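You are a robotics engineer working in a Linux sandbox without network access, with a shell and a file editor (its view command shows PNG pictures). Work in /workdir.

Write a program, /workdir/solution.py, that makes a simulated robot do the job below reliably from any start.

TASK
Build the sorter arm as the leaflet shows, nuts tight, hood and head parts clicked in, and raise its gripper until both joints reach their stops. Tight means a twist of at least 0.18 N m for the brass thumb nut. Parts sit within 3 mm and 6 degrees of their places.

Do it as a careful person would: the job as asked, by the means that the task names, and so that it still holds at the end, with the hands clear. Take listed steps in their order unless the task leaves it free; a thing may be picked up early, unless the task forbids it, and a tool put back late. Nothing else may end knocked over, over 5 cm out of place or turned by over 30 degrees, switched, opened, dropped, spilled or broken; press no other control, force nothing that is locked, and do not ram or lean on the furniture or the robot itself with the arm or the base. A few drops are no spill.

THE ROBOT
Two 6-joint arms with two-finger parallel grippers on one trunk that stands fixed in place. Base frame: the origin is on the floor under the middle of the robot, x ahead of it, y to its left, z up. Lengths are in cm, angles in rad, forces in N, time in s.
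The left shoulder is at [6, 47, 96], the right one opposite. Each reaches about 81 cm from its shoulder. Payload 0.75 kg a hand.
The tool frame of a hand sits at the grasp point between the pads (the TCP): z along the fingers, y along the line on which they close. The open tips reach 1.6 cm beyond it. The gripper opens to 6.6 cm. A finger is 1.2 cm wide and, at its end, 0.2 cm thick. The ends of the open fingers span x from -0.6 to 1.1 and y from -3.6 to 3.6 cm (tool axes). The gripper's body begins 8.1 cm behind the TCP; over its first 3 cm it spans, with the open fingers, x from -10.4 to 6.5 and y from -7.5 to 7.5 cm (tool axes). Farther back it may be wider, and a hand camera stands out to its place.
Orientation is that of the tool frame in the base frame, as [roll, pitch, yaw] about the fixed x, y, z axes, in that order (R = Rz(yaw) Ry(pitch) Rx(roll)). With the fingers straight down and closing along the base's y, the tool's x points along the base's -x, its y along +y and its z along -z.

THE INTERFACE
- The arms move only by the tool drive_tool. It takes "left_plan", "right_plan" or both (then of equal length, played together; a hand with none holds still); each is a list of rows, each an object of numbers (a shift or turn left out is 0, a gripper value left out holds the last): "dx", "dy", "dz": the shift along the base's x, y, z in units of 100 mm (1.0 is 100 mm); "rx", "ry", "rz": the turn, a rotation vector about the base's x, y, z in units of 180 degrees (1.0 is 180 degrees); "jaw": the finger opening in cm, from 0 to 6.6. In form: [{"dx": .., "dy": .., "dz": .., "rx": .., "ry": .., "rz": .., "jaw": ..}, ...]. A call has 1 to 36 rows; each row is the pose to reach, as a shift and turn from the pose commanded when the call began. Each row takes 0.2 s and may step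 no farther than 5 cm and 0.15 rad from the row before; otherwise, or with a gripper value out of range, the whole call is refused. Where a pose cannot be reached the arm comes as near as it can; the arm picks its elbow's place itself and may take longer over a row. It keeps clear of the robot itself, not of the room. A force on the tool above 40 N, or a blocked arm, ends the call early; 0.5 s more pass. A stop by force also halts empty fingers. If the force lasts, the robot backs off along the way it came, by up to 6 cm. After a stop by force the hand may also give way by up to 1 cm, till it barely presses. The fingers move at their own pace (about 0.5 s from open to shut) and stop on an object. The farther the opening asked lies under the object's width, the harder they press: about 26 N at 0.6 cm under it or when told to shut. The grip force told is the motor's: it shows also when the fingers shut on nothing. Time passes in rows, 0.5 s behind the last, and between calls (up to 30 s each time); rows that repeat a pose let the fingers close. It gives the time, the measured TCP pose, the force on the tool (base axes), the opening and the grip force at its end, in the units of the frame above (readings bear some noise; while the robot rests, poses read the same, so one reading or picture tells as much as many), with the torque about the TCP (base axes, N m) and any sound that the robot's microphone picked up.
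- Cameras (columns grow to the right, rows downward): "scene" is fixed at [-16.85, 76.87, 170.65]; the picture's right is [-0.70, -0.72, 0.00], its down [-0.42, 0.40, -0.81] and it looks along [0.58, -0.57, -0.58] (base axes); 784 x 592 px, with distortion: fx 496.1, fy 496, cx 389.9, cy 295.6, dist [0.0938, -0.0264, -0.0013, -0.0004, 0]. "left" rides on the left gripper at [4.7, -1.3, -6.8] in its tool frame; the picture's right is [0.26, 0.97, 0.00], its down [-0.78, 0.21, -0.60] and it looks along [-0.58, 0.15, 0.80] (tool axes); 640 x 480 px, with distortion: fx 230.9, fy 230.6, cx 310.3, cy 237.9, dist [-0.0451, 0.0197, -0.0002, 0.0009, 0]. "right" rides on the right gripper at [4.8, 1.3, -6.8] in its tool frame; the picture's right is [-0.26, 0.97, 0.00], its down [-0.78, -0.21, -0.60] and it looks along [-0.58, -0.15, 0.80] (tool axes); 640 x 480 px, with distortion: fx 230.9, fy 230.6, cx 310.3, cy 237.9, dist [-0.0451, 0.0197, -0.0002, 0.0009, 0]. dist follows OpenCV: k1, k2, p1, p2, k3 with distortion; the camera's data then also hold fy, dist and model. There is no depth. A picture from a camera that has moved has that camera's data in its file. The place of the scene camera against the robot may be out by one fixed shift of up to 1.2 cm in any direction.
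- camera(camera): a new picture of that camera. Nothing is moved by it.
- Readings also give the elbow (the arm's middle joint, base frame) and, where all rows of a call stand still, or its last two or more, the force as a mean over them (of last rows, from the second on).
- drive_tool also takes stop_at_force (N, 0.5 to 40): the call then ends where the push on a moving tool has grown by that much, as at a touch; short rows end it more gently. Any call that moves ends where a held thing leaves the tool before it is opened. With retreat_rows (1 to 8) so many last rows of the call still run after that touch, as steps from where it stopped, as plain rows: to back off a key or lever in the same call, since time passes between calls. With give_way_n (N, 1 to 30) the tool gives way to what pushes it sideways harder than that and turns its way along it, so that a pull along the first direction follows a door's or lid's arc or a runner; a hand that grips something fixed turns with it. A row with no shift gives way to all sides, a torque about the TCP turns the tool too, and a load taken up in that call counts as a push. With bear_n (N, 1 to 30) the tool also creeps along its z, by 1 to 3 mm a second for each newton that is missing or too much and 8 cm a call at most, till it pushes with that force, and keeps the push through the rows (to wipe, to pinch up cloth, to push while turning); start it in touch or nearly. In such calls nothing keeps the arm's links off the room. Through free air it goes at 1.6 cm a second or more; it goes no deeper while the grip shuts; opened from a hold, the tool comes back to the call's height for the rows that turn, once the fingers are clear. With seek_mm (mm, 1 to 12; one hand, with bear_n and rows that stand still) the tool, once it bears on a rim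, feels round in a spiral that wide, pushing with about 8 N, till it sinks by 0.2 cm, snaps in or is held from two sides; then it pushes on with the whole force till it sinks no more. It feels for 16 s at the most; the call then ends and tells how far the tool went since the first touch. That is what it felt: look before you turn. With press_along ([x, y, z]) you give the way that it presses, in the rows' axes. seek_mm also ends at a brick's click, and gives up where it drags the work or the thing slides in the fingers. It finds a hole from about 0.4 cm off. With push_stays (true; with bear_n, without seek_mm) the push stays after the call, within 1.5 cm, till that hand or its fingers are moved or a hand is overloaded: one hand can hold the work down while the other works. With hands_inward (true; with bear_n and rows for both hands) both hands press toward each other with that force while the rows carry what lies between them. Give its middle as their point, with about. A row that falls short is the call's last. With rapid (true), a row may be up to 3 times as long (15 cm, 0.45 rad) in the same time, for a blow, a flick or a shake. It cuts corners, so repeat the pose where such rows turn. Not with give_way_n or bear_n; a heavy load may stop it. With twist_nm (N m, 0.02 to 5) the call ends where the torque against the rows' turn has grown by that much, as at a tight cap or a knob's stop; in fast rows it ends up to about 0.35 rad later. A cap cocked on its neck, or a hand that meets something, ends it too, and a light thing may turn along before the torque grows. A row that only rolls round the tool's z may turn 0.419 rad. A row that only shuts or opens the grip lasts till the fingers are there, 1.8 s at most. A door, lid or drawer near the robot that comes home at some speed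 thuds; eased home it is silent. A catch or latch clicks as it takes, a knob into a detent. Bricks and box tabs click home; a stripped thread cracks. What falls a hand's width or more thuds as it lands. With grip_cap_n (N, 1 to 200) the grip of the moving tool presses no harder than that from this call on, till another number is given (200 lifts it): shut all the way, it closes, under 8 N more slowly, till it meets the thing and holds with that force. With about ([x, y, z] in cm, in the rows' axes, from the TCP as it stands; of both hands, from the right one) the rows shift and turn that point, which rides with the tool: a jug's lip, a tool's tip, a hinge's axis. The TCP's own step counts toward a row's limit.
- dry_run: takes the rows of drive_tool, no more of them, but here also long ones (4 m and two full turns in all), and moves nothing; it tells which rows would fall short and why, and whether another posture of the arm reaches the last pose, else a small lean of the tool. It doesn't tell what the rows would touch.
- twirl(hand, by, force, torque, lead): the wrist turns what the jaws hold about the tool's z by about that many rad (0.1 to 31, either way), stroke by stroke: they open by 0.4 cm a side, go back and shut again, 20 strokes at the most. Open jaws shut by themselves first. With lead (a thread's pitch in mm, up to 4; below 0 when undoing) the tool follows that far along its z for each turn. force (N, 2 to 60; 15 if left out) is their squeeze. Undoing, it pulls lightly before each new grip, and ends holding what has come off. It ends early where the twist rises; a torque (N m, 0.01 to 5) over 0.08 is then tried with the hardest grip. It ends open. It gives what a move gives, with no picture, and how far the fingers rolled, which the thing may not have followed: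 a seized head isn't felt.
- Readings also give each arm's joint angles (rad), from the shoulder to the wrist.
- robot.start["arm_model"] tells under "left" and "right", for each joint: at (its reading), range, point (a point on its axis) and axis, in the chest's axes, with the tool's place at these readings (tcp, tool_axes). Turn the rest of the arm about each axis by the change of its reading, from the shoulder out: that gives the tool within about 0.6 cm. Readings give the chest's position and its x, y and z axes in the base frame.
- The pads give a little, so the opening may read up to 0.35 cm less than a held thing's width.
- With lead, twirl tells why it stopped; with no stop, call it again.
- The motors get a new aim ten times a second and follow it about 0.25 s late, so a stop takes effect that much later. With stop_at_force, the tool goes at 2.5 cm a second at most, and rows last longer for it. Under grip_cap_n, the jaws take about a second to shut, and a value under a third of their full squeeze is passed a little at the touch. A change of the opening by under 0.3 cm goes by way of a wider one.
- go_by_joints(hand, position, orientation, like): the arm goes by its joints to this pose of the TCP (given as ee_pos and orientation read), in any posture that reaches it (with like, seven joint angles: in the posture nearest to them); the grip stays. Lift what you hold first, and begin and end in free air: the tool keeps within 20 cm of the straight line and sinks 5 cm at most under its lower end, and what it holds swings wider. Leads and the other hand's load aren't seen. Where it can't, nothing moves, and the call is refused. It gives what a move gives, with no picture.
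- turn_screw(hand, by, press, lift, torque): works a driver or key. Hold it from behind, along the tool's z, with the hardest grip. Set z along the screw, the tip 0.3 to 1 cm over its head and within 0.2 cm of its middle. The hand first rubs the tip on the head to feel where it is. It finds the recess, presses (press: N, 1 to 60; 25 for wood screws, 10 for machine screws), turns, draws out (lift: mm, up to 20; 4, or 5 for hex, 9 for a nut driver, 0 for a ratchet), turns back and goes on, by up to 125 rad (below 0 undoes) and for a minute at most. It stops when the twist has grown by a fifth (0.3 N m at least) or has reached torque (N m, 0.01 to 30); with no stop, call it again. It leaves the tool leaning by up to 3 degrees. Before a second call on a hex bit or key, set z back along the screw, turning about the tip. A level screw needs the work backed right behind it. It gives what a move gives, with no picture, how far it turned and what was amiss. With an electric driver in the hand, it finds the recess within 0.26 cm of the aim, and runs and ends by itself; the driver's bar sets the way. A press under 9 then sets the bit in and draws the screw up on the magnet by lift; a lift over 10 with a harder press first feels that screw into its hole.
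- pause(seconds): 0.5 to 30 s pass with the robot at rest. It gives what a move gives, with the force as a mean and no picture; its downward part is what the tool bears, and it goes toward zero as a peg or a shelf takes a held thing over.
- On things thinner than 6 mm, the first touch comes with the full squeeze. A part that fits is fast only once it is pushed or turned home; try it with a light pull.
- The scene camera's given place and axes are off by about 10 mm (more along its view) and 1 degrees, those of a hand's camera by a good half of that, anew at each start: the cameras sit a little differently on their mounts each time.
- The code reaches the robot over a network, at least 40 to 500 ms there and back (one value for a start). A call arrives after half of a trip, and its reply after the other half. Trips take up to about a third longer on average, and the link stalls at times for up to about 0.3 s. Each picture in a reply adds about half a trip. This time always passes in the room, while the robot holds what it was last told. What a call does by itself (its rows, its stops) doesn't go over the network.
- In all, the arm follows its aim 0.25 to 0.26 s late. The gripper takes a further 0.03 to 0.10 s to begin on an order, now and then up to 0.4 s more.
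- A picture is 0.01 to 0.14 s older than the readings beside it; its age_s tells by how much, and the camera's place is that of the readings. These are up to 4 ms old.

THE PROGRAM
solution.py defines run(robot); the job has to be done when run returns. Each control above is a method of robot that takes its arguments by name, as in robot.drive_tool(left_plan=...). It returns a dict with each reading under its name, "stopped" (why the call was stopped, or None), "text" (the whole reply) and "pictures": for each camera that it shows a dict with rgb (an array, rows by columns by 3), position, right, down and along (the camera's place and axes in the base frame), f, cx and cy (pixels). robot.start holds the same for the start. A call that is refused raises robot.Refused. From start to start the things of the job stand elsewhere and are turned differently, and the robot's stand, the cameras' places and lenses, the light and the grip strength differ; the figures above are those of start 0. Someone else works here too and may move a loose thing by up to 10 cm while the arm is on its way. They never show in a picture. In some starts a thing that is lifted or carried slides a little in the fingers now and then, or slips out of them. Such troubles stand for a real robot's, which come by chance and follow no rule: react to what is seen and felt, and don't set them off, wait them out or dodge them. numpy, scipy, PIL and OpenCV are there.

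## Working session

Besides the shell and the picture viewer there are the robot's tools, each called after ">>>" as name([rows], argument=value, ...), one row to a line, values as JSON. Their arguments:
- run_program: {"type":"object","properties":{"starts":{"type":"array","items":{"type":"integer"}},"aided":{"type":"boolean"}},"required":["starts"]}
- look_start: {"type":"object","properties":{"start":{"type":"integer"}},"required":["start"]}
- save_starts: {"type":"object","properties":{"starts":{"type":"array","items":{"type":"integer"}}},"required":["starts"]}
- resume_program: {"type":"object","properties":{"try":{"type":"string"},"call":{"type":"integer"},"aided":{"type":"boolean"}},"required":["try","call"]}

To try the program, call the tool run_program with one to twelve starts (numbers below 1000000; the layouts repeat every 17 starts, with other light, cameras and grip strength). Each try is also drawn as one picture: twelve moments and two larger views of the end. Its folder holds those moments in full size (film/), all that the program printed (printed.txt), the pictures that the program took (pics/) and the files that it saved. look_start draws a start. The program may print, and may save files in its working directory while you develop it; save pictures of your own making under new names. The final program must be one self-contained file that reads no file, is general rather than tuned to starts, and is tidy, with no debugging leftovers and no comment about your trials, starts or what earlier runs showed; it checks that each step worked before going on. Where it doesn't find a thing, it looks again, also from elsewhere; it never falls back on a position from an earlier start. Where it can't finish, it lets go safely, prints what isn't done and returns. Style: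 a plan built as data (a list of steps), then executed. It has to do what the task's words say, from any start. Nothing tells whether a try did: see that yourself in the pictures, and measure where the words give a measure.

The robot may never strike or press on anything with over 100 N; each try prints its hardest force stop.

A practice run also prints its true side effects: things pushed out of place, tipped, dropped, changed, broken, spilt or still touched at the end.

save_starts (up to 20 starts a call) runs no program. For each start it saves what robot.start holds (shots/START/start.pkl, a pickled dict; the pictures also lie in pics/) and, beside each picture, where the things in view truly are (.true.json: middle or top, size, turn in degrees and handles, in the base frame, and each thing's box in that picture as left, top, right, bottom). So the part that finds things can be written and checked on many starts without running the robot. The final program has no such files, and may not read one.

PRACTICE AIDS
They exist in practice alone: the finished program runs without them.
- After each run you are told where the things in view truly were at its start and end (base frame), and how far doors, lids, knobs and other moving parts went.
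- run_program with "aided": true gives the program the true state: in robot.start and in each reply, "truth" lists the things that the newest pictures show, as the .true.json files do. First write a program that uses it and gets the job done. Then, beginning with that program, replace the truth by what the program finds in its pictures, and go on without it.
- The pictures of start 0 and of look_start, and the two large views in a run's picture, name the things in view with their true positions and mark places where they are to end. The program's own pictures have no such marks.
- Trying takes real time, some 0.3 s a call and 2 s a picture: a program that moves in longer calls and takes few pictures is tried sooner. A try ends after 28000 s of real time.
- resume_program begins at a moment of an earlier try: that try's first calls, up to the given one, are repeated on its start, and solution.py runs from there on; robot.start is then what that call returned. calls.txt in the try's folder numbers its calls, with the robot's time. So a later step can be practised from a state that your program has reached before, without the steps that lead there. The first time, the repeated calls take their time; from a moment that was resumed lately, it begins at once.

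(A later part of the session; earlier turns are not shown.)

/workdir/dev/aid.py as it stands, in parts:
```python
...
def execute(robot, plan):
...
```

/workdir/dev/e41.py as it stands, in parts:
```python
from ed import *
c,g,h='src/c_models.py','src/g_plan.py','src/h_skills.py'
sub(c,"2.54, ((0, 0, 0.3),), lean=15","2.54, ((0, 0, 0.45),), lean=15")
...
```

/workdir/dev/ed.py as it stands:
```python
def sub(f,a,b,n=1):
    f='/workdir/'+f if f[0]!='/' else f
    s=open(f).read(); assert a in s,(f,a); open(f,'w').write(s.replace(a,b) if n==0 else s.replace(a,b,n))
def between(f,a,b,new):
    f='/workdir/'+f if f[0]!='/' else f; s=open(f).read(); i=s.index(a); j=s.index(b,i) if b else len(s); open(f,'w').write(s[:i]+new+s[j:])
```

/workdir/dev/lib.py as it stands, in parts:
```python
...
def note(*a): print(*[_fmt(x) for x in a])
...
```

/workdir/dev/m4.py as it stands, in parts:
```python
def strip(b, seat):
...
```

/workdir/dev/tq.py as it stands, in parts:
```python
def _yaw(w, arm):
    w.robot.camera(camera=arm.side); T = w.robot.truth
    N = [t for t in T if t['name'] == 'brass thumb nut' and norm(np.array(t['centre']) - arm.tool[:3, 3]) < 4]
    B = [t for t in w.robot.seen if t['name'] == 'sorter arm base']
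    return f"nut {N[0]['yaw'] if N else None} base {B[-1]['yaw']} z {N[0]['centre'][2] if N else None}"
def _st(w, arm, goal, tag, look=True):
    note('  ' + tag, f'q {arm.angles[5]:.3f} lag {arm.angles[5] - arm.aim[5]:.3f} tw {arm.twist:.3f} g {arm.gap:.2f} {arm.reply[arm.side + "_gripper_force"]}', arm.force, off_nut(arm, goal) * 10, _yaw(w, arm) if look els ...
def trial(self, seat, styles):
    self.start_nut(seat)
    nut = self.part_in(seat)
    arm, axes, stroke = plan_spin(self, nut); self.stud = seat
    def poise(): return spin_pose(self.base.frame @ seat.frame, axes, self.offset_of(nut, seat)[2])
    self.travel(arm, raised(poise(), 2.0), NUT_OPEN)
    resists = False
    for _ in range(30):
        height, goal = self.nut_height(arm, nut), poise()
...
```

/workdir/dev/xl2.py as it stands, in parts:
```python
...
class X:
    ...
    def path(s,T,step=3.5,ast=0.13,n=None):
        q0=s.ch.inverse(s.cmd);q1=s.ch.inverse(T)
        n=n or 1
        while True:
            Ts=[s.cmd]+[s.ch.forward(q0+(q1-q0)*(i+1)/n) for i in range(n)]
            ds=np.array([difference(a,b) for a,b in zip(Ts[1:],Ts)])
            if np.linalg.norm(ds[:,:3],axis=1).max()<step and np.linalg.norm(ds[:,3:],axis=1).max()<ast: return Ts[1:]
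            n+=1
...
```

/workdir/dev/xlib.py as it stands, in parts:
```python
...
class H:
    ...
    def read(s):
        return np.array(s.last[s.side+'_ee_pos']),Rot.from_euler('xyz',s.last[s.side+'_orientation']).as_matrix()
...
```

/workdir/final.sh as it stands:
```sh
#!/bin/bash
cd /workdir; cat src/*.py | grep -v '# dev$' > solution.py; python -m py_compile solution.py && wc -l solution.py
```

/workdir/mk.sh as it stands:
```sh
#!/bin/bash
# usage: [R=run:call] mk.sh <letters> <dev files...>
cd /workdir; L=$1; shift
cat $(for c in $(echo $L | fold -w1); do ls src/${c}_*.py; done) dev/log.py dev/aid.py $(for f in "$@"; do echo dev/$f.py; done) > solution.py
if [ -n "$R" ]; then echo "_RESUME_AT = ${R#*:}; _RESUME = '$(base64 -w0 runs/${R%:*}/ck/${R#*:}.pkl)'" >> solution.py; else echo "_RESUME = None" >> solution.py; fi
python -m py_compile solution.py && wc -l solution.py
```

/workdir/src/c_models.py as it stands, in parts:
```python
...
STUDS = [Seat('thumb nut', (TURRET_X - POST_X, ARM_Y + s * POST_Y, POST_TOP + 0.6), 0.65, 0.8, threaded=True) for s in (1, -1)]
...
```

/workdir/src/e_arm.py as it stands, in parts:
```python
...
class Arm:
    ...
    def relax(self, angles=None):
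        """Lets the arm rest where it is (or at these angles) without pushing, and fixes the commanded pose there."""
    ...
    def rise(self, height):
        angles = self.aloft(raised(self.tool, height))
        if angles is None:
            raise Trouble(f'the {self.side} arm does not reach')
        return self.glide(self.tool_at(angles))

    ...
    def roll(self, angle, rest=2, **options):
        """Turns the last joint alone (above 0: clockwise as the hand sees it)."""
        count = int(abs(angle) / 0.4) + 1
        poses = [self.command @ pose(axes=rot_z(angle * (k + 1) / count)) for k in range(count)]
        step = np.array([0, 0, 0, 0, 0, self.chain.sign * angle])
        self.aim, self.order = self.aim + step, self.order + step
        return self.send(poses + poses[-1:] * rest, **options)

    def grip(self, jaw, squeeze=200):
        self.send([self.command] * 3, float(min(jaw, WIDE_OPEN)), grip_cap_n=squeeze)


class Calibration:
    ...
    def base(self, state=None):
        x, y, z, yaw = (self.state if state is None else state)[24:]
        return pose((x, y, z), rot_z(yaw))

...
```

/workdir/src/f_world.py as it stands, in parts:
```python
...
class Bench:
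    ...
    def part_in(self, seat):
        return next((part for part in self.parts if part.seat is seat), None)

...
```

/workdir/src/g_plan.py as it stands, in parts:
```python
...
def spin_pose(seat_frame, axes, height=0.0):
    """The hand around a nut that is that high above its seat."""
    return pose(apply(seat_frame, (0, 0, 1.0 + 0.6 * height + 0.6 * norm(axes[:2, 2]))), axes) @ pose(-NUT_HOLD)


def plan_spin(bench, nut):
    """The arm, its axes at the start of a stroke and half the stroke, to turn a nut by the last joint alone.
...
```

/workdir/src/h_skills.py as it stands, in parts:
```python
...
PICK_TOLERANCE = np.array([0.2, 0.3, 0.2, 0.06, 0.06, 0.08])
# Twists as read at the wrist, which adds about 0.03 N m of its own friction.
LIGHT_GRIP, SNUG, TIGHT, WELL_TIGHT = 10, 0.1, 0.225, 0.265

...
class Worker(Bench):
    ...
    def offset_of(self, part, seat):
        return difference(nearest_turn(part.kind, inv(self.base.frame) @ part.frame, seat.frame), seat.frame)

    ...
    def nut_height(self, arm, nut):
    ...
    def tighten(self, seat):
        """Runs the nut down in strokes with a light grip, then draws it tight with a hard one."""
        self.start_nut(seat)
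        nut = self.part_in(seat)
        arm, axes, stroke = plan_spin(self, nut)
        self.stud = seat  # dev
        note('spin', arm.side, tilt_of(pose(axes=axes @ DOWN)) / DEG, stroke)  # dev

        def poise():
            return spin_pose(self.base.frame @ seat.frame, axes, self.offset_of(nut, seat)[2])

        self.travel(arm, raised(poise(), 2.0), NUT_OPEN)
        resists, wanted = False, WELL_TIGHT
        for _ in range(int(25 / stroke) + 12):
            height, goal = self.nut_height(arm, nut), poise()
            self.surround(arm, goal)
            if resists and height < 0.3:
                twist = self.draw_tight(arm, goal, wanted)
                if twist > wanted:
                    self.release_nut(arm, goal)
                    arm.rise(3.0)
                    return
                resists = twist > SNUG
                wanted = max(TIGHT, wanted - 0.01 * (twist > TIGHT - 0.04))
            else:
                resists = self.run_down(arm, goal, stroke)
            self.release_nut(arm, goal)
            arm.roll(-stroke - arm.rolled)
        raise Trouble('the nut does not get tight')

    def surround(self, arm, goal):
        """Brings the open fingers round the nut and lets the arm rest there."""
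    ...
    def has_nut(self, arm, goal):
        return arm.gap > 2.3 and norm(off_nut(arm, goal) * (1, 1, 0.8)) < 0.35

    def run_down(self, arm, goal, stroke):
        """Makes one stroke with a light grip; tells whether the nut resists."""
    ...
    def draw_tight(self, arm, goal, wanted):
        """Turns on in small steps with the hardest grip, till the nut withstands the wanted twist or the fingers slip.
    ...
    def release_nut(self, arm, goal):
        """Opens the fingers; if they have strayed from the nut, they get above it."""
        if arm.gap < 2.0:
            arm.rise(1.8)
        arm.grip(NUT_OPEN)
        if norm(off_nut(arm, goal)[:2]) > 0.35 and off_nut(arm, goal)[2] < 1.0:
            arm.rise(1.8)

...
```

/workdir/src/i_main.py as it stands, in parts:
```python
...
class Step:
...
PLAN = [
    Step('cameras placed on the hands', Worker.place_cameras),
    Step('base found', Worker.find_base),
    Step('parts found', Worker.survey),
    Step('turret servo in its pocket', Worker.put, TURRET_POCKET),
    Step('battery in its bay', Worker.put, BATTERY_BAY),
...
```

```bash
cd /workdir; head -c 300 solution.py; echo; sed -n '/thumb nut left\|thumb nut right/,$p' runs/037_start503/notes.txt | grep -v "  see\| turn \|MARK" | cut -c1-150 | sed -n '1,130p'
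```

```text
"""Builds the sorter arm kit and raises its head.

Everything is found by fitting models of the base and the parts to the hand cameras' pictures. Each sighting of the
base also refines the arms' calibration. PLAN, at the end, lists the steps; a step that goes wrong is tried anew
from what is then se
83 thumb nut left -0/0 0.03 
91  at 0.85 [0.6 0.3 -1.3|0.1 -0.0 0.2]
94  held 0.91 [-0.9 0.1 1.6|-0.0 0.0 -0.1] -0.10
102   touch 0.83 0.71 [-0.3 -0.2 -0.1|0.2 -0.1 0.1] T[0.0 -0.2 0.0|t0 4.0] F8
102   on q6 2.09 tw 0.012 gap 2.42 [-1.70 1.20 7.80] [1.65 0.21 14.71]
103   first q6 1.55 tw 0.076 gap 2.42 [-8.20 4.60 5.60] [1.43 -1.21 14.43]
104   first q6 1.00 tw 0.048 gap 2.42 [-6.40 3.60 8.60] [0.61 -1.25 13.76]
105   first q6 0.45 tw 0.046 gap 2.43 [-4.50 3.60 8.70] [-0.23 -0.08 12.27]
106   first q6 -0.10 tw 0.044 gap 2.43 [-10.40 5.40 5.30] [-0.35 -0.02 12.12]
107   first q6 -0.65 tw 0.056 gap 2.43 [-5.20 3.40 7.00] [-0.34 -0.11 11.90]
108   first q6 -1.20 tw 0.024 gap 2.43 [-1.60 1.60 8.70] [-0.29 0.20 11.82]
109   first q6 -1.75 tw 0.013 gap 2.43 [-0.10 1.00 10.70] [-0.12 0.17 11.69]
110   first q6 -2.19 tw 0.018 gap 2.42 [-2.20 1.70 1.40] [-0.31 -0.12 11.80]
111   touch 0.52 0.91 [0.0 0.0 0.5|-0.1 -0.6 0.3] T[0.0 -0.2 0.0|t0 2.0] F1
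112   relaxed q6 -2.19 tw 0.027 gap 2.42 [-1.00 0.00 -2.30] [-0.30 -0.25 11.98]
113   pulled q6 -2.19 tw 0.067 gap 2.43 [2.30 -0.90 -12.40] [-0.74 -0.87 13.59]
114   touch 0.55 0.84 [-0.2 0.1 0.9|-0.4 -0.6 0.3] T[1.0 -0.2 0.0|t0 2.0] F-12
120  done 0.67 [-0.5 -0.3 4.5|0.1 -0.0 0.0] T[1.0 -0.2 5.5|t0 2.0]
128   shut q6 2.20 tw 0.009 gap 2.49 [0.40 -1.20 3.40] [1.46 -0.29 15.10]
129   roll q6 1.11 tw 0.103 gap 2.49 [-9.60 4.00 -0.20] [1.64 -3.02 14.39]
132  done 0.70 [-0.8 -0.4 4.1|-0.0 0.0 0.0] T[1.0 -0.2 5.5|t0 1.0]
135   shut q6 2.20 tw 0.017 gap 2.47 [3.50 -2.40 -0.30] [0.42 0.26 10.94]
136   roll q6 1.11 tw 0.043 gap 2.47 [0.20 -1.10 3.50] [0.29 -0.48 10.43]
137   roll q6 0.01 tw 0.018 gap 2.47 [-1.90 1.70 -0.10] [-0.39 -0.04 10.27]
138   roll q6 -1.09 tw 0.046 gap 2.47 [0.20 1.30 -0.10] [-0.56 -0.21 10.36]
139   roll q6 -2.19 tw 0.035 gap 2.47 [-0.90 0.20 -0.30] [-0.50 -0.04 10.52]
142  done 0.68 [-0.7 -0.4 4.0|0.1 0.0 -0.1] T[1.0 -0.2 4.5|t0 2.0]
143   shut q6 2.19 tw 0.015 gap 2.46 [-1.90 0.70 -1.00] [0.03 -0.22 12.09]
144   roll q6 1.10 tw 0.039 gap 2.47 [-2.40 0.30 0.40] [0.19 -0.89 12.02]
145   roll q6 0.00 tw 0.022 gap 2.47 [-5.50 3.70 0.10] [-0.36 -0.56 11.71]
146   roll q6 -1.09 tw 0.033 gap 2.47 [-5.80 3.70 -1.20] [-0.74 -0.50 11.80]
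147   roll q6 -2.19 tw 0.054 gap 2.47 [-2.10 1.00 0.30] [-0.39 -0.02 11.96]
150  done 0.64 [-0.5 -0.3 3.7|0.1 0.0 -0.2] T[1.0 -0.2 3.5|t0 1.0]
151   shut q6 2.19 tw -0.024 gap 2.49 [-0.80 0.60 -0.40] [-0.03 -0.18 13.80]
152   roll q6 1.11 tw 0.079 gap 2.47 [-3.30 2.00 1.70] [1.07 -1.64 13.39]
153   roll q6 0.01 tw 0.029 gap 2.47 [-5.00 3.40 0.00] [-0.12 -0.76 12.43]
154   roll q6 -1.10 tw 0.018 gap 2.47 [1.50 -0.20 3.70] [-0.37 -0.23 12.28]
155   roll q6 -2.19 tw 0.069 gap 2.47 [-0.90 1.00 0.20] [-0.50 -0.33 12.52]
158  done 0.63 [-0.2 -0.2 3.4|0.1 -0.0 -0.1] T[1.0 -0.2 2.5|t0 2.0]
159   shut q6 2.20 tw 0.007 gap 2.49 [2.10 -2.50 4.00] [0.13 -0.01 13.88]
160   roll q6 1.11 tw 0.037 gap 2.48 [-6.20 3.60 0.70] [0.35 -1.64 13.64]
161   roll q6 0.00 tw 0.035 gap 2.48 [-6.70 4.30 0.10] [-0.48 -0.85 13.22]
162   roll q6 -1.09 tw 0.008 gap 2.48 [-1.60 1.80 -0.10] [-1.10 -0.39 13.22]
163   roll q6 -2.20 tw 0.035 gap 2.48 [-0.50 0.30 -0.80] [-0.62 -0.00 13.33]
166  done 0.61 [-0.2 -0.2 2.7|0.1 0.0 0.0] T[1.0 -0.2 2.5|t0 1.0]
171   shut q6 2.20 tw -0.009 gap 2.52 [2.80 -1.00 -0.40] [0.12 -0.22 10.40]
172   roll q6 1.11 tw 0.016 gap 2.45 [-2.50 0.90 1.00] [0.36 -0.89 10.97]
173   roll q6 0.01 tw 0.057 gap 2.45 [-4.60 1.70 0.80] [-0.48 -0.63 10.54]
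174   roll q6 -1.09 tw 0.010 gap 2.45 [-2.50 3.30 -0.60] [-0.68 -0.49 10.71]
175   roll q6 -2.19 tw 0.054 gap 2.45 [3.20 -1.10 0.50] [-0.84 -0.19 10.46]
178  done 0.65 [-0.4 -0.3 1.9|0.0 -0.0 -0.1] T[1.0 -0.2 1.5|t0 1.0]
179   shut q6 2.20 tw -0.010 gap 2.49 [-2.10 0.60 -0.10] [1.42 -0.04 13.58]
180    ! stopped in row 4 (left hand): the torque grew by the amount asked; the commanded pose is now the measured one
181   roll q6 1.19 tw 0.006 gap 2.16 [4.40 -1.60 4.20] [4.89 -6.04 12.68]
185  done 0.71 [-0.7 -0.3 0.6|0.1 0.0 -0.0] T[1.0 -0.2 1.5|t0 -5.0]
189  done 0.73 [-0.5 0.3 1.1|0.1 -0.0 0.2] T[1.0 -0.2 1.5|t0 -5.0]
198 STYLE air nut -105.0 base -90.0 z 86.3
199   air q 2.182 lag 0.011 tw -0.005 g 3.45 0.1 [2.60 -1.90 0.30] [1.18 -0.64 0.67] 
200   air q 2.145 lag 0.004 tw 0.010 g 3.45 0.0 [3.00 -1.50 0.30] [1.11 -0.96 0.84] 
201   air q 2.119 lag 0.009 tw 0.012 g 3.45 0.1 [3.50 -1.40 -0.70] [1.68 -0.77 0.85] 
202   air q 2.086 lag 0.005 tw 0.015 g 3.45 0.0 [2.40 -1.50 0.60] [0.56 -0.46 -0.95] 
203   air q 2.052 lag 0.001 tw -0.024 g 3.45 0.0 [2.20 -0.70 -0.40] [0.50 -0.69 -0.68] 
204   air q 2.030 lag 0.009 tw -0.032 g 3.45 0.0 [3.10 -1.40 -1.70] [0.74 -0.26 -0.55] 
205   air q 2.049 lag -0.002 tw -0.034 g 3.45 0.1 [2.10 0.20 -0.90] [0.52 -0.16 -0.45] 
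206   air q 2.082 lag 0.001 tw -0.014 g 3.45 0.2 [-1.40 -0.30 0.30] [-0.03 -0.05 -0.15] 
207   air q 2.106 lag -0.005 tw -0.031 g 3.45 0.1 [3.00 -1.60 -0.40] [0.46 -0.50 0.02] 
208   air q 2.143 lag 0.002 tw -0.016 g 3.45 0.1 [-0.10 -0.40 -0.40] [0.02 -0.36 0.25] 
209   air q 2.168 lag -0.002 tw -0.007 g 3.45 0.0 [-1.40 0.80 -0.70] [0.72 -0.55 2.64] 
210   air q 2.205 lag 0.004 tw -0.003 g 3.45 0.1 [-1.90 0.60 -0.90] [1.59 -1.10 3.60] 
212  done 0.69 [-0.3 0.4 1.3|0.2 0.0 0.3] T[1.0 -0.2 1.5|t0 -5.0]
218 STYLE undo nut -105.0 base -90.0 z 86.3
219   shut q 2.195 lag -0.006 tw -0.015 g 2.47 21.4 [0.00 -0.50 1.10] [-0.47 0.04 -0.62] 
221   undo q 2.311 lag -0.009 tw 0.003 g 2.47 21.8 [0.00 -0.80 -0.20] [-0.50 0.03 -0.60] nut -98.0 base -90.0 z 86.3
223   undo q 2.431 lag -0.010 tw 0.008 g 2.42 20.8 [-1.90 0.40 -0.20] [-0.53 0.00 -0.58] nut -91.0 base -90.0 z 86.3
225   undo q 2.552 lag -0.009 tw -0.028 g 2.42 21.5 [-2.50 1.50 0.60] [-0.62 0.05 -0.49] nut -84.0 base -90.0 z 86.3
227   undo q 2.674 lag -0.006 tw -0.003 g 2.42 20.6 [-1.40 1.20 -0.90] [-0.57 0.07 -0.49] nut -77.0 base -90.0 z 86.3
231  done 0.73 [-0.3 0.6 0.9|0.1 0.1 0.3] T[1.0 -0.2 1.5|t0 3.0]
235 STYLE slow nut -77.0 base -90.0 z 86.3
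236   shut q 2.196 lag -0.005 tw -0.025 g 2.46 21.4 [-3.80 3.10 0.30] [-0.27 -0.18 2.02] 
238   slow q 2.170 lag 0.010 tw 0.035 g 2.46 20.9 [-0.80 0.30 0.00] [-0.10 -0.38 2.03] nut -76.0 base -90.0 z 86.3
240   slow q 2.125 lag 0.005 tw 0.016 g 2.45 20.7 [-3.80 1.00 -0.90] [-0.16 -0.40 2.00] nut -78.0 base -90.0 z 86.3
242   slow q 2.086 lag 0.005 tw 0.046 g 2.45 20.8 [-1.70 1.40 0.40] [-0.09 -0.50 2.01] nut -81.0 base -90.0 z 86.3
244   slow q 2.047 lag 0.007 tw 0.039 g 2.45 20.8 [-2.00 0.00 0.60] [-0.14 -0.50 2.01] nut -83.0 base -90.0 z 86.3
246   slow q 2.012 lag 0.011 tw 0.038 g 2.45 20.9 [-1.60 1.30 1.70] [-0.08 -0.51 2.01] nut -85.0 base -90.0 z 86.3
248   slow q 1.970 lag 0.009 tw 0.044 g 2.45 21.1 [-2.60 0.40 -0.80] [-0.13 -0.52 2.01] nut -87.0 base -90.0 z 86.3
250   slow q 1.928 lag 0.007 tw -0.013 g 2.45 20.7 [-2.30 1.20 0.50] [-0.18 -0.53 2.01] nut -89.0 base -90.0 z 86.3
252   slow q 1.888 lag 0.007 tw 0.053 g 2.45 21.1 [-2.40 1.00 -0.30] [-0.13 -0.55 1.90] nut -91.0 base -90.0 z 86.3
254   slow q 1.842 lag 0.001 tw 0.005 g 2.45 20.5 [-5.10 3.70 -0.60] [-0.50 -0.26 1.89] nut -94.0 base -90.0 z 86.3
256   slow q 1.809 lag 0.008 tw 0.067 g 2.45 21.3 [-5.20 2.00 0.10] [-0.33 -0.36 1.92] nut -96.0 base -90.0 z 86.3
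258   slow q 1.761 lag 0.001 tw 0.042 g 2.45 20.7 [-5.20 2.10 -0.20] [-0.40 -0.28 1.92] nut -98.0 base -90.0 z 86.3
260   slow q 1.720 lag -0.000 tw 0.037 g 2.45 21.2 [-6.10 3.40 0.30] [-0.34 -0.28 1.84] nut -100.0 base -90.0 z 86.3
262   slow q 1.686 lag 0.006 tw 0.009 g 2.45 20.9 [-1.10 1.10 0.30] [-0.30 -0.42 1.82] nut -102.0 base -90.0 z 86.3
264   slow q 1.647 lag 0.007 tw 0.042 g 2.45 21.1 [-3.90 2.90 -0.20] [-0.46 -0.33 1.83] nut -104.0 base -90.0 z 86.3
266   slow q 1.602 lag 0.002 tw 0.065 g 2.45 20.7 [-0.90 0.30 2.80] [-0.22 -0.40 1.80] nut -107.0 base -90.0 z 86.3
268   slow q 1.572 lag 0.011 tw 0.065 g 2.45 21.1 [-5.90 2.70 -0.20] [-0.37 -0.31 1.82] nut -109.0 base -90.0 z 86.3
270   slow q 1.533 lag 0.012 tw 0.045 g 2.45 21.1 [-1.40 0.60 5.50] [-0.12 -0.43 1.73] nut -111.0 base -90.0 z 86.3
272   slow q 1.486 lag 0.005 tw 0.038 g 2.45 21.0 [-6.20 3.50 0.90] [-0.38 -0.40 1.70] nut -113.0 base -90.0 z 86.3
274   slow q 1.446 lag 0.005 tw -0.000 g 2.45 21.2 [-0.40 0.30 1.90] [-0.33 -0.34 1.70] nut -115.0 base -90.0 z 86.3
276   slow q 1.405 lag 0.004 tw 0.022 g 2.45 20.5 [-0.40 0.10 3.00] [-0.39 -0.35 1.72] nut -118.0 base -90.0 z 86.3
278   slow q 1.361 lag 0.001 tw 0.006 g 2.45 20.7 [-4.10 1.30 -0.40] [-0.45 -0.31 1.71] nut -120.0 base -90.0 z 86.3
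280   slow q 1.323 lag 0.002 tw -0.005 g 2.45 20.7 [-5.40 3.40 1.50] [-0.43 -0.25 1.71] nut -122.0 base -90.0 z 86.3
282   slow q 1.288 lag 0.008 tw 0.045 g 2.45 21.6 [-6.40 2.40 -0.40] [-0.49 -0.37 1.91] nut -124.0 base -90.0 z 86.3
284   slow q 1.247 lag 0.006 tw 0.082 g 2.45 21.3 [-2.30 0.30 3.20] [-0.26 -0.43 1.91] nut -126.0 base -90.0 z 86.3
286   slow q 1.205 lag 0.005 tw -0.005 g 2.45 21.2 [-5.60 3.80 0.20] [-0.42 -0.37 1.91] nut -129.0 base -90.0 z 86.3
288   slow q 1.169 lag 0.008 tw -0.001 g 2.45 20.8 [-0.60 0.90 1.20] [-0.40 -0.43 1.90] nut -131.0 base -90.0 z 86.3
292  done 0.83 [-0.2 0.6 0.8|0.1 0.1 0.4] T[1.0 -0.2 1.5|t0 -1.0]
297 STYLE slow nut -131.0 base -90.0 z 86.3
298   shut q 2.200 lag -0.001 tw -0.030 g 2.45 20.8 [-3.00 2.10 1.00] [-0.75 1.07 -0.84] 
300   slow q 2.161 lag 0.001 tw 0.044 g 2.45 20.7 [-0.90 0.30 -0.40] [-0.74 1.04 -0.89] nut -132.0 base -90.0 z 86.3
302   slow q 2.122 lag 0.001 tw 0.004 g 2.45 20.8 [-3.00 1.80 -1.80] [-0.78 1.06 -0.77] nut -134.0 base -90.0 z 86.3
304   slow q 2.084 lag 0.004 tw -0.009 g 2.45 21.2 [-0.70 1.20 0.00] [-0.61 1.04 -0.87] nut -137.0 base -90.0 z 86.3
306   slow q 2.047 lag 0.007 tw 0.019 g 2.45 21.2 [-3.10 2.00 0.10] [-0.64 1.05 -0.75] nut -139.0 base -90.0 z 86.3
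308   slow q 2.011 lag 0.011 tw 0.059 g 2.45 21.2 [1.00 -0.40 -0.10] [-0.48 0.94 -0.85] nut -141.0 base -90.0 z 86.3
310   slow q 1.962 lag 0.002 tw -0.022 g 2.44 20.9 [-2.30 0.70 0.20] [-0.45 1.00 -0.89] nut -143.0 base -90.0 z 86.3
312   slow q 1.926 lag 0.006 tw 0.055 g 2.44 21.2 [-1.70 1.30 0.20] [-0.48 1.00 -0.77] nut -145.0 base -90.0 z 86.3
314   slow q 1.883 lag 0.002 tw 0.034 g 2.44 21.1 [-2.00 0.60 0.90] [-0.39 0.98 -0.86] nut -148.0 base -90.0 z 86.3
316   slow q 1.844 lag 0.003 tw 0.025 g 2.44 20.9 [-2.80 2.00 -2.80] [-0.58 1.05 -0.78] nut -150.0 base -90.0 z 86.3
318   slow q 1.808 lag 0.007 tw 0.066 g 2.44 21.3 [-1.70 1.20 -1.10] [-0.34 0.93 -0.89] nut -152.0 base -90.0 z 86.3
320   slow q 1.767 lag 0.007 tw 0.029 g 2.44 20.8 [-1.60 1.20 -0.50] [-0.48 1.04 -0.76] nut -154.0 base -90.0 z 86.3
322   slow q 1.724 lag 0.004 tw 0.053 g 2.44 21.2 [-3.20 2.60 -0.40] [-0.44 1.01 -0.78] nut -157.0 base -90.0 z 86.3
324   slow q 1.686 lag 0.005 tw 0.024 g 2.44 20.7 [1.00 0.40 -0.10] [-0.16 0.88 -0.86] nut -159.0 base -90.0 z 86.3
326   slow q 1.650 lag 0.009 tw 0.045 g 2.44 20.9 [-0.10 0.20 -0.30] [-0.10 0.87 -0.84] nut -161.0 base -90.0 z 86.3
328   slow q 1.609 lag 0.009 tw 0.016 g 2.44 21.0 [-3.40 1.70 0.60] [-0.28 0.94 -0.85] nut -163.0 base -90.0 z 86.3
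330   slow q 1.566 lag 0.005 tw 0.001 g 2.44 20.9 [-3.50 1.70 -0.50] [-0.32 0.92 -0.84] nut -166.0 base -90.0 z 86.3
332   slow q 1.529 lag 0.009 tw 0.060 g 2.44 21.3 [1.50 0.30 0.00] [0.02 0.86 -0.85] nut -168.0 base -90.0 z 86.3
334   slow q 1.492 lag 0.011 tw 0.038 g 2.44 21.1 [0.20 0.10 -0.40] [0.08 0.82 -0.85] nut -170.0 base -90.0 z 86.3
336   slow q 1.444 lag 0.004 tw 0.019 g 2.44 20.6 [0.20 0.40 0.00] [0.09 0.77 -0.88] nut -172.0 base -90.0 z 86.3
338   slow q 1.409 lag 0.008 tw 0.030 g 2.44 20.8 [-0.10 -0.10 -0.40] [0.13 0.73 -0.88] nut -175.0 base -90.0 z 86.3
340   slow q 1.365 lag 0.004 tw 0.006 g 2.44 21.0 [-1.80 0.90 -1.10] [0.10 0.75 -0.90] nut -177.0 base -90.0 z 86.3
342   slow q 1.325 lag 0.005 tw 0.037 g 2.44 21.1 [-4.20 2.40 -1.30] [0.03 0.62 -0.79] nut -179.0 base -90.0 z 86.3
```

```bash
cd /workdir && python - <<'E'
import re
for run in ('501','503'):
    print(run)
    line=''
    for l in open(f'runs/037_start{run}/notes.txt'):
        if 'MARK' in l and ('down' in l or 'step' in l): print(line); line=''; print(l.strip())
        m=re.match(r'(\d+) (STYLE \w+|END) nut (\S+) base (\S+)',l)
        if m: print(line); line=f'{m[1]} {m[2]} {float(m[3]):.0f}/{float(m[4]):.0f}:'
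        m=re.match(r'(\d+)\s+(slow|fast|mid|stop|undo|air) q (\S+) lag (\S+) tw (\S+) g (\S+) (\S+) \[.*\] \[(.*)\] ?(nut (\S+))?',l)
        if m and not (run=='503' and m[2] in('slow','air')): line+=f' {float(m[5])*100:.0f},{float(m[4])*1000:.0f}'+(f'@{float(m[10]):.0f}' if m[10] and m[10]!='None' else '')+(f' g{m[6]} F{m[7]} [{m[8]}]' if m[2] in('fast','stop') else '')
        if ' stopped ' in l and '!' not in l: line+=' STOP' if 'torque' in l else ' nostop'
    print(line)
E
```

```text
501

10 MARK 1 step

14 MARK 2 step

36 MARK 3 step

60 MARK 4 step

83 MARK 5 step

226 MARK 5 down

232 STYLE air 92/-90: -1,2 0,2 0,2 1,-1 -1,4 1,1 -3,-6 -0,-4 -0,-5 3,-8 1,-8 -1,-5
247 STYLE undo 92/-90: -12,-17@92 -14,-20@92 -14,-20@99 -8,-14@106
267 STYLE slow 106/-90: 4,3@106 7,15@106 11,6@104 11,16@103 11,13@101 11,20@99 16,19@98 14,26@97 18,19@96 18,28@94 14,29@93 21,30@92 22,25@92
304 STYLE slow 92/-90: 22,27@91 29,31@89 33,32@88 32,33@86 32,33@86 20,22@85
327 STYLE fast 85/-90: 18,20@85 g2.36 F33.0 [-1.27 -3.92 -2.01]
344 STYLE fast 85/-90: 13,16@83 g2.42 F32.8 [-0.36 -2.71 -1.04]
358 STYLE fast 83/-90: 12,18@83 g2.37 F33.4 [-0.70 -3.00 0.61]
369 STYLE stop 83/-90: STOP -2,0@83 g2.38 F33.0 [-0.38 -0.58 0.39]
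381 STYLE mid 83/-90: 29,40 37,45@82
388 END 82/-90:
389 MARK 6 step

412 MARK 7 step

436 MARK 8 step

557 MARK 8 down

564 STYLE stop -146/-89: STOP 2,1@-149 g2.49 F32.7 [-0.73 0.43 0.57]
573 STYLE stop -149/-89: STOP -2,0@-150 g2.40 F33.1 [0.98 -0.81 1.14]
582 STYLE fast -150/-89: 30,39@-156 g2.40 F33.2 [0.48 -0.83 1.48]
590 STYLE fast -156/-89: 30,30@-156 g2.41 F32.8 [0.75 -1.00 1.89]
603 STYLE fast -157/-89: 16,20@-157 g2.29 F32.8 [-1.89 -5.08 0.96]
617 STYLE stop -157/-89: STOP 5,2@-157 g2.40 F32.8 [-0.24 -0.87 -0.16]
629 STYLE slow -157/-89: 20,29@-157 33,42@-158 34,43@-160 30,38@-160 33,42@-161 28,41@-162 29,40@-162 8,17@-162
654 STYLE undo -162/-89: -26,-37@-162 -25,-30@-161 -25,-31@-154 -14,-19@-147
671 STYLE undo -147/-89: -7,-16@-141 -6,-9@-133 -4,-11@-127 -4,-5@-119
683 END -119/-89:
684 MARK 9 step

503

8 MARK 1 step

12 MARK 2 step

34 MARK 3 step

58 MARK 4 step

83 MARK 5 step

187 MARK 5 down

198 STYLE air -105/-90:
218 STYLE undo -105/-90: 0,-9@-98 1,-10@-91 -3,-9@-84 -0,-6@-77
235 STYLE slow -77/-90:
297 STYLE slow -131/-90:
355 STYLE fast 172/-90: 4,5@149 g2.47 F21.3 [1.01 -1.05 -0.30]
363 STYLE fast 149/-90: 3,8@127 g2.50 F20.9 [1.76 -0.67 0.20]
374 STYLE fast 127/-90: 5,9@106 g2.52 F21.2 [0.11 -0.09 0.76]
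382 STYLE stop 106/-90: nostop 4,6@82 g2.47 F20.6 [1.15 -0.99 1.58]
390 STYLE mid 82/-90: 1,3 3,6@65
397 END 65/-90:
398 MARK 6 step

421 MARK 7 step

446 MARK 8 step

531 MARK 8 down

537 STYLE stop -157/-90: nostop 8,6@-179 g2.44 F21.1 [-0.55 -0.65 0.13]
548 STYLE stop -179/-90: nostop 8,5@165 g2.44 F20.8 [-1.23 -1.15 -0.60]
560 STYLE fast 165/-90: 8,9@144 g2.41 F20.7 [-0.45 -0.38 -0.37]
571 STYLE fast 144/-90: 4,4@122 g2.44 F21.4 [-0.56 -0.49 -0.69]
582 STYLE fast 122/-90: 1,3@105 g2.42 F21.4 [-1.05 -0.80 -1.20]
594 STYLE stop 105/-90: nostop 4,6@83 g2.44 F20.9 [-0.62 -0.18 -0.76]
605 STYLE slow 83/-90:
663 STYLE undo 23/-90: -3,-16@28 -1,-15@34 -5,-14@41 -6,-12@48
677 STYLE undo 48/-90: -7,-6@54 -3,-12@60 -5,-9@67 -7,-13@74
689 END 74/-90:
690 MARK 9 step
```

```bash
cd /workdir && python - <<'E'
s=open('dev/tq.py').read()
head=s[:s.index('def trial')]
open('dev/tq2.py','w').write(head+'''def trial(self, seat):
    nut = self.part_in(seat)
    arm, axes, stroke = plan_spin(self, nut); self.stud = seat
    def poise(): return spin_pose(self.base.frame @ seat.frame, axes, self.offset_of(nut, seat)[2])
    styles = ['slow', 'draw', 'draw', 'undo', 'draw', 'draw', 'hold', 'draw', 'hold', 'draw', 'fine', 'fine', 'draw', 'draw', 'undo']
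    resists = False
    for _ in range(30):
        height, goal = self.nut_height(arm, nut), poise()
        self.surround(arm, goal)
        if not resists: resists = self.run_down(arm, goal, stroke)
        elif not styles: break
        else:
            style = styles[0]
            note('STYLE', style, _yaw(self, arm)); best = 0
            if style == 'draw': best = self.draw_tight(arm, goal, 9); note(' best', best)
            else:
                arm.grip(0.0); _st(self, arm, goal, 'shut', False)
                if style == 'undo':
                    for _ in range(7): arm.roll(-0.03, rest=4); _st(self, arm, goal, style)
                if style in ('slow', 'hold', 'fine'):
                    for k in range(22):
                        arm.roll(0.015 if style == 'fine' else 0.03, rest=30 if style == 'hold' and best > 0.15 else 4); _st(self, arm, goal, style, style == 'slow'); best = max(best, arm.twist)
                        if not self.has_nut(arm, goal) or arm.twist < best - 0.12 or k > 8 and best < 0.1 and style == 'slow': break
                arm.relax()
            if style == 'slow' and best < 0.13: resists = False
            else: styles.pop(0)
        self.release_nut(arm, goal)
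        arm.roll(-stroke - arm.rolled)
    note('END', _yaw(self, arm))
    arm.rise(3.0)
_P = PLAN[:3] + [PLAN[5], PLAN[7], Step('A', trial, STUDS[0])]
ATTEMPTS = 1
def run(robot): execute(robot, _P)
''')
E
R=037_start503:187 ./mk.sh abcdefghi tq2
```

```text
2661 solution.py
```

>>> resume_program(try="037_start503", call=187, aided=true)

```text
start 503: the program ran to its end; ended at 982 s after 352 calls; force stops 0; side effects: none; picture: runs/038_start503/film.png
truly, at the start (base frame, cm): sorter arm base middle [46.5, 6.1, 81.4], turned -90.0 degrees; large servo middle [39.9, 46.4, 76.6], turned -88.0 degrees; servo strap middle [47.4, 44.4, 76.5], turned -88.0 degrees; large servo middle [38.4, 33.1, 76.6], turned 145.0 degrees; servo strap middle [52.4, 44.5, 76.5], turned -88.0 degrees; turret servo middle [49.7, -28.6, 78.4], turned 118.0 degrees; servo board middle [52.0, -21.3, 77.0], turned -90.0 degrees; battery pack middle [39.9, -28.5, 76.4], turned -90.0 degrees; brass thumb nut middle [46.8, 32.4, 76.1], turned -88.0 degrees; brass thumb nut middle [53.3, 30.8, 76.1], turned -134.0 degrees; board hood middle [43.2, -38.1, 76.9], turned 31.0 degrees; wrist servo middle [33.7, -37.0, 76.6], turned 4.0 degrees; wrist camera middle [33.3, -29.5, 77.2], turned -171.0 degrees; claw gripper middle [55.3, -49.0, 76.1], turned -29.0 degrees; upper arm middle [47.5, 10.2, 89.7], turned to -0.0 degrees (shut 0.0, open 30.0); forearm middle [47.5, -1.8, 87.8], turned to -0.0 degrees (shut 0.0, open 25.0)
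truly, at the end (base frame, cm): sorter arm base middle [46.5, 6.1, 81.4], turned -90.0 degrees; large servo middle [52.3, 14.8, 83.5], turned 90.0 degrees; servo strap middle [47.4, 44.4, 76.5], turned -88.0 degrees; large servo middle [38.4, 33.1, 76.6], turned 145.0 degrees; servo strap middle [53.3, 14.8, 85.1], turned 90.0 degrees; turret servo middle [49.7, -28.6, 78.4], turned 118.0 degrees; servo board middle [52.0, -21.3, 77.0], turned -90.0 degrees; battery pack middle [39.9, -28.5, 76.4], turned -90.0 degrees; brass thumb nut middle [46.8, 32.4, 76.1], turned -88.0 degrees; brass thumb nut middle [53.3, 20.1, 86.1], turned -45.0 degrees; board hood middle [43.2, -38.1, 76.9], turned 31.0 degrees; wrist servo middle [33.7, -37.0, 76.6], turned 4.0 degrees; wrist camera middle [33.3, -29.5, 77.2], turned -171.0 degrees; claw gripper middle [55.3, -49.0, 76.1], turned -29.0 degrees; upper arm middle [47.5, 10.2, 89.7], turned to -0.0 degrees (shut 0.0, open 30.0); vented controller lid middle [65.9, 27.8, 78.4], turned -61.0 degrees
truly, parts that move: upper arm turns from 0 (shut) to 30 (open) degrees: -0 at the start, -0 to -0 on the way, -0 at the end; forearm turns from 0 (shut) to 25 (open) degrees: -0 at the start, -0 to -0 on the way, -0 at the end
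```

```bash
cd /workdir; cat > dev/q2.py <<'E'
import re,sys
line=''
for l in open(f'/workdir/runs/{sys.argv[1]}/notes.txt'):
    m=re.match(r'(\d+) (STYLE \w+|END) nut (\S+) base (\S+) z (\S+)',l)
    if m: print(line); line=f'{m[1]} {m[2]} {m[3]} z{m[5]}:'
    m=re.match(r'(\d+)\s+(slow|hold|fine|undo) q (\S+) lag (\S+) tw (\S+) g (\S+) (\S+) \[.*\] \[(.*)\] ?(nut (\S+))?',l)
    if m: line+=f' {float(m[5])*100:.0f},{float(m[4])*1000:.0f}'+(f'@{float(m[10]):.0f}' if m[10] and m[10]!='None' else '')
    m=re.match(r'(\d+)\s+tight (\S+) lag (\S+) tw (\S+) (\S+) \[.*\] \[(.*)\]',l)
    if m: line+=f' {float(m[4])*100:.0f},{float(m[3])*1000:.0f}'
    if ' best ' in l: line+=' best '+l.split()[-1]
print(line)
E
python dev/q2.py 038_start503; grep -c . runs/038_start503/notes.txt; tail -5 runs/038_start503/notes.txt | cut -c1-160
```

```text
213 STYLE slow -29.0 z86.1: 17,17@-29 14,17@-30 14,26@-30 16,19@-30 11,16@-31 7,20@-31 5,14@-31
236 STYLE draw -31.0 z86.1: 18,19 21,28 19,28 15,19 13,26 1,6 best 0.19
252 STYLE draw -34.0 z86.1: 18,18 21,23 13,24 16,26 16,17 8,7 6,10 5,7 best 0.17
272 STYLE undo -36.0 z86.1: -9,-17@-35 -8,-12@-35 -13,-18@-35 -14,-17@-34 -12,-14@-34 -14,-20@-33 -20,-19@-32
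298 STYLE draw -32.0 z86.1: 21,24 25,27 19,32 20,26 19,27 8,20 best 0.21
312 STYLE draw -35.0 z86.1: 20,22 23,26 16,25 22,30 21,23 21,26 16,26 -0,2 best 0.21
333 STYLE hold -37.0 z86.1: 15,21 17,17 10,17 10,20 16,24 17,24 15,20 15,17 9,15 4,4
353 STYLE draw -41.0 z86.1: 7,9 10,11 19,21 13,14 21,22 19,25 19,22 24,25 14,27 2,0 best 0.21
373 STYLE hold -42.0 z86.1: 9,11 15,11 11,13 13,12 12,21 14,14 20,19 16,21 16,17 16,24 3,5
394 STYLE draw -44.0 z86.1: 10,12 7,13 10,12 11,18 20,26 13,24 16,25 16,27 17,26 1,2 best 0.16
415 STYLE fine -45.0 z86.1: 6,6 6,8 10,7 9,13 7,14 7,13 13,18 9,13 11,24 12,20 15,20 18,20 20,28 17,19 20,27 23,29 20,30 21,30 17,23 24,29 21,27 16,22
443 STYLE fine -46.0 z86.1: -1,6 4,9 6,14 9,13 14,20 10,10 15,19 16,18 14,19 11,14 16,22 19,24 15,17 16,19 18,24 20,28 15,22 18,27 17,23 19,26 16,27 0,3
473 STYLE draw -46.0 z86.1: 1,3 8,9 11,13 12,14 13,18 14,23 18,22 18,19 16,21 18,21 -0,-1 best 0.18
492 STYLE draw -47.0 z86.1: 0,7 4,12 8,7 8,11 10,17 14,27 17,24 18,28 18,23 18,26 17,26 17,22 -1,5 best 0.18
514 STYLE undo -47.0 z86.1: -12,-22@-47 -17,-24@-47 -20,-21@-46 -15,-26@-46 -6,-8@-46 -11,-15@-46 -18,-20@-45
538 END -45.0 z86.1:
225
529   undo q 2.392 lag -0.020 tw -0.183 g 2.45 21.3 [4.10 -2.70 1.40] [0.81 -1.71 -0.50] nut -45.0 base -90.0 z 86.1
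533  done 0.69 [-0.7 -0.3 -1.2|-0.0 -0.0 1.1] T[0.0 -0.2 -0.5|t0 -5.0]
538 END nut -45.0 base -90.0 z 86.1
539 MARK 6 step
539 FINISHED
```

```bash
cd /workdir && python - <<'E'
import sys; sys.path.insert(0,'dev')
from ed import *
f='src/h_skills.py'
sub(f,"which adds about 0.03 N m of its own friction.","which adds about 0.01 N m of its own friction.")
sub(f,"= 10, 0.1, 0.225, 0.265","= 10, 0.1, 0.195, 0.265")
sub(f,"range(int(25 / stroke) + 12)","range(int(25 / stroke) + 20)")
sub(f,'''"""Runs the nut down in strokes with a light grip, then draws it tight with a hard one."""''',
 '''"""Runs the nut down in strokes with a light grip, then draws it tight with a hard one.
        Fingers that slip short of the full margin draw it again and again, and less of a margin is asked each time."""''')
E
./final.sh && python dev/unused.py; sed -n '/def tighten/,/does not get tight/p' solution.py
```

```text
2462 solution.py
unused def run 2455
longest lines [136, 137, 137, 137, 137, 138, 140, 140] over 140: 0
    def tighten(self, seat):
        """Runs the nut down in strokes with a light grip, then draws it tight with a hard one.
        Fingers that slip short of the full margin draw it again and again, and less of a margin is asked each time."""
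        self.start_nut(seat)
        nut = self.part_in(seat)
        arm, axes, stroke = plan_spin(self, nut)

        def poise():
            return spin_pose(self.base.frame @ seat.frame, axes, self.offset_of(nut, seat)[2])

        self.travel(arm, raised(poise(), 2.0), NUT_OPEN)
        resists, wanted = False, WELL_TIGHT
        for _ in range(int(25 / stroke) + 20):
            height, goal = self.nut_height(arm, nut), poise()
            self.surround(arm, goal)
            if resists and height < 0.3:
                twist = self.draw_tight(arm, goal, wanted)
                if twist > wanted:
                    self.release_nut(arm, goal)
                    arm.rise(3.0)
                    return
                resists = twist > SNUG
                wanted = max(TIGHT, wanted - 0.01 * (twist > TIGHT - 0.04))
            else:
                resists = self.run_down(arm, goal, stroke)
            self.release_nut(arm, goal)
            arm.roll(-stroke - arm.rolled)
        raise Trouble('the nut does not get tight')
```

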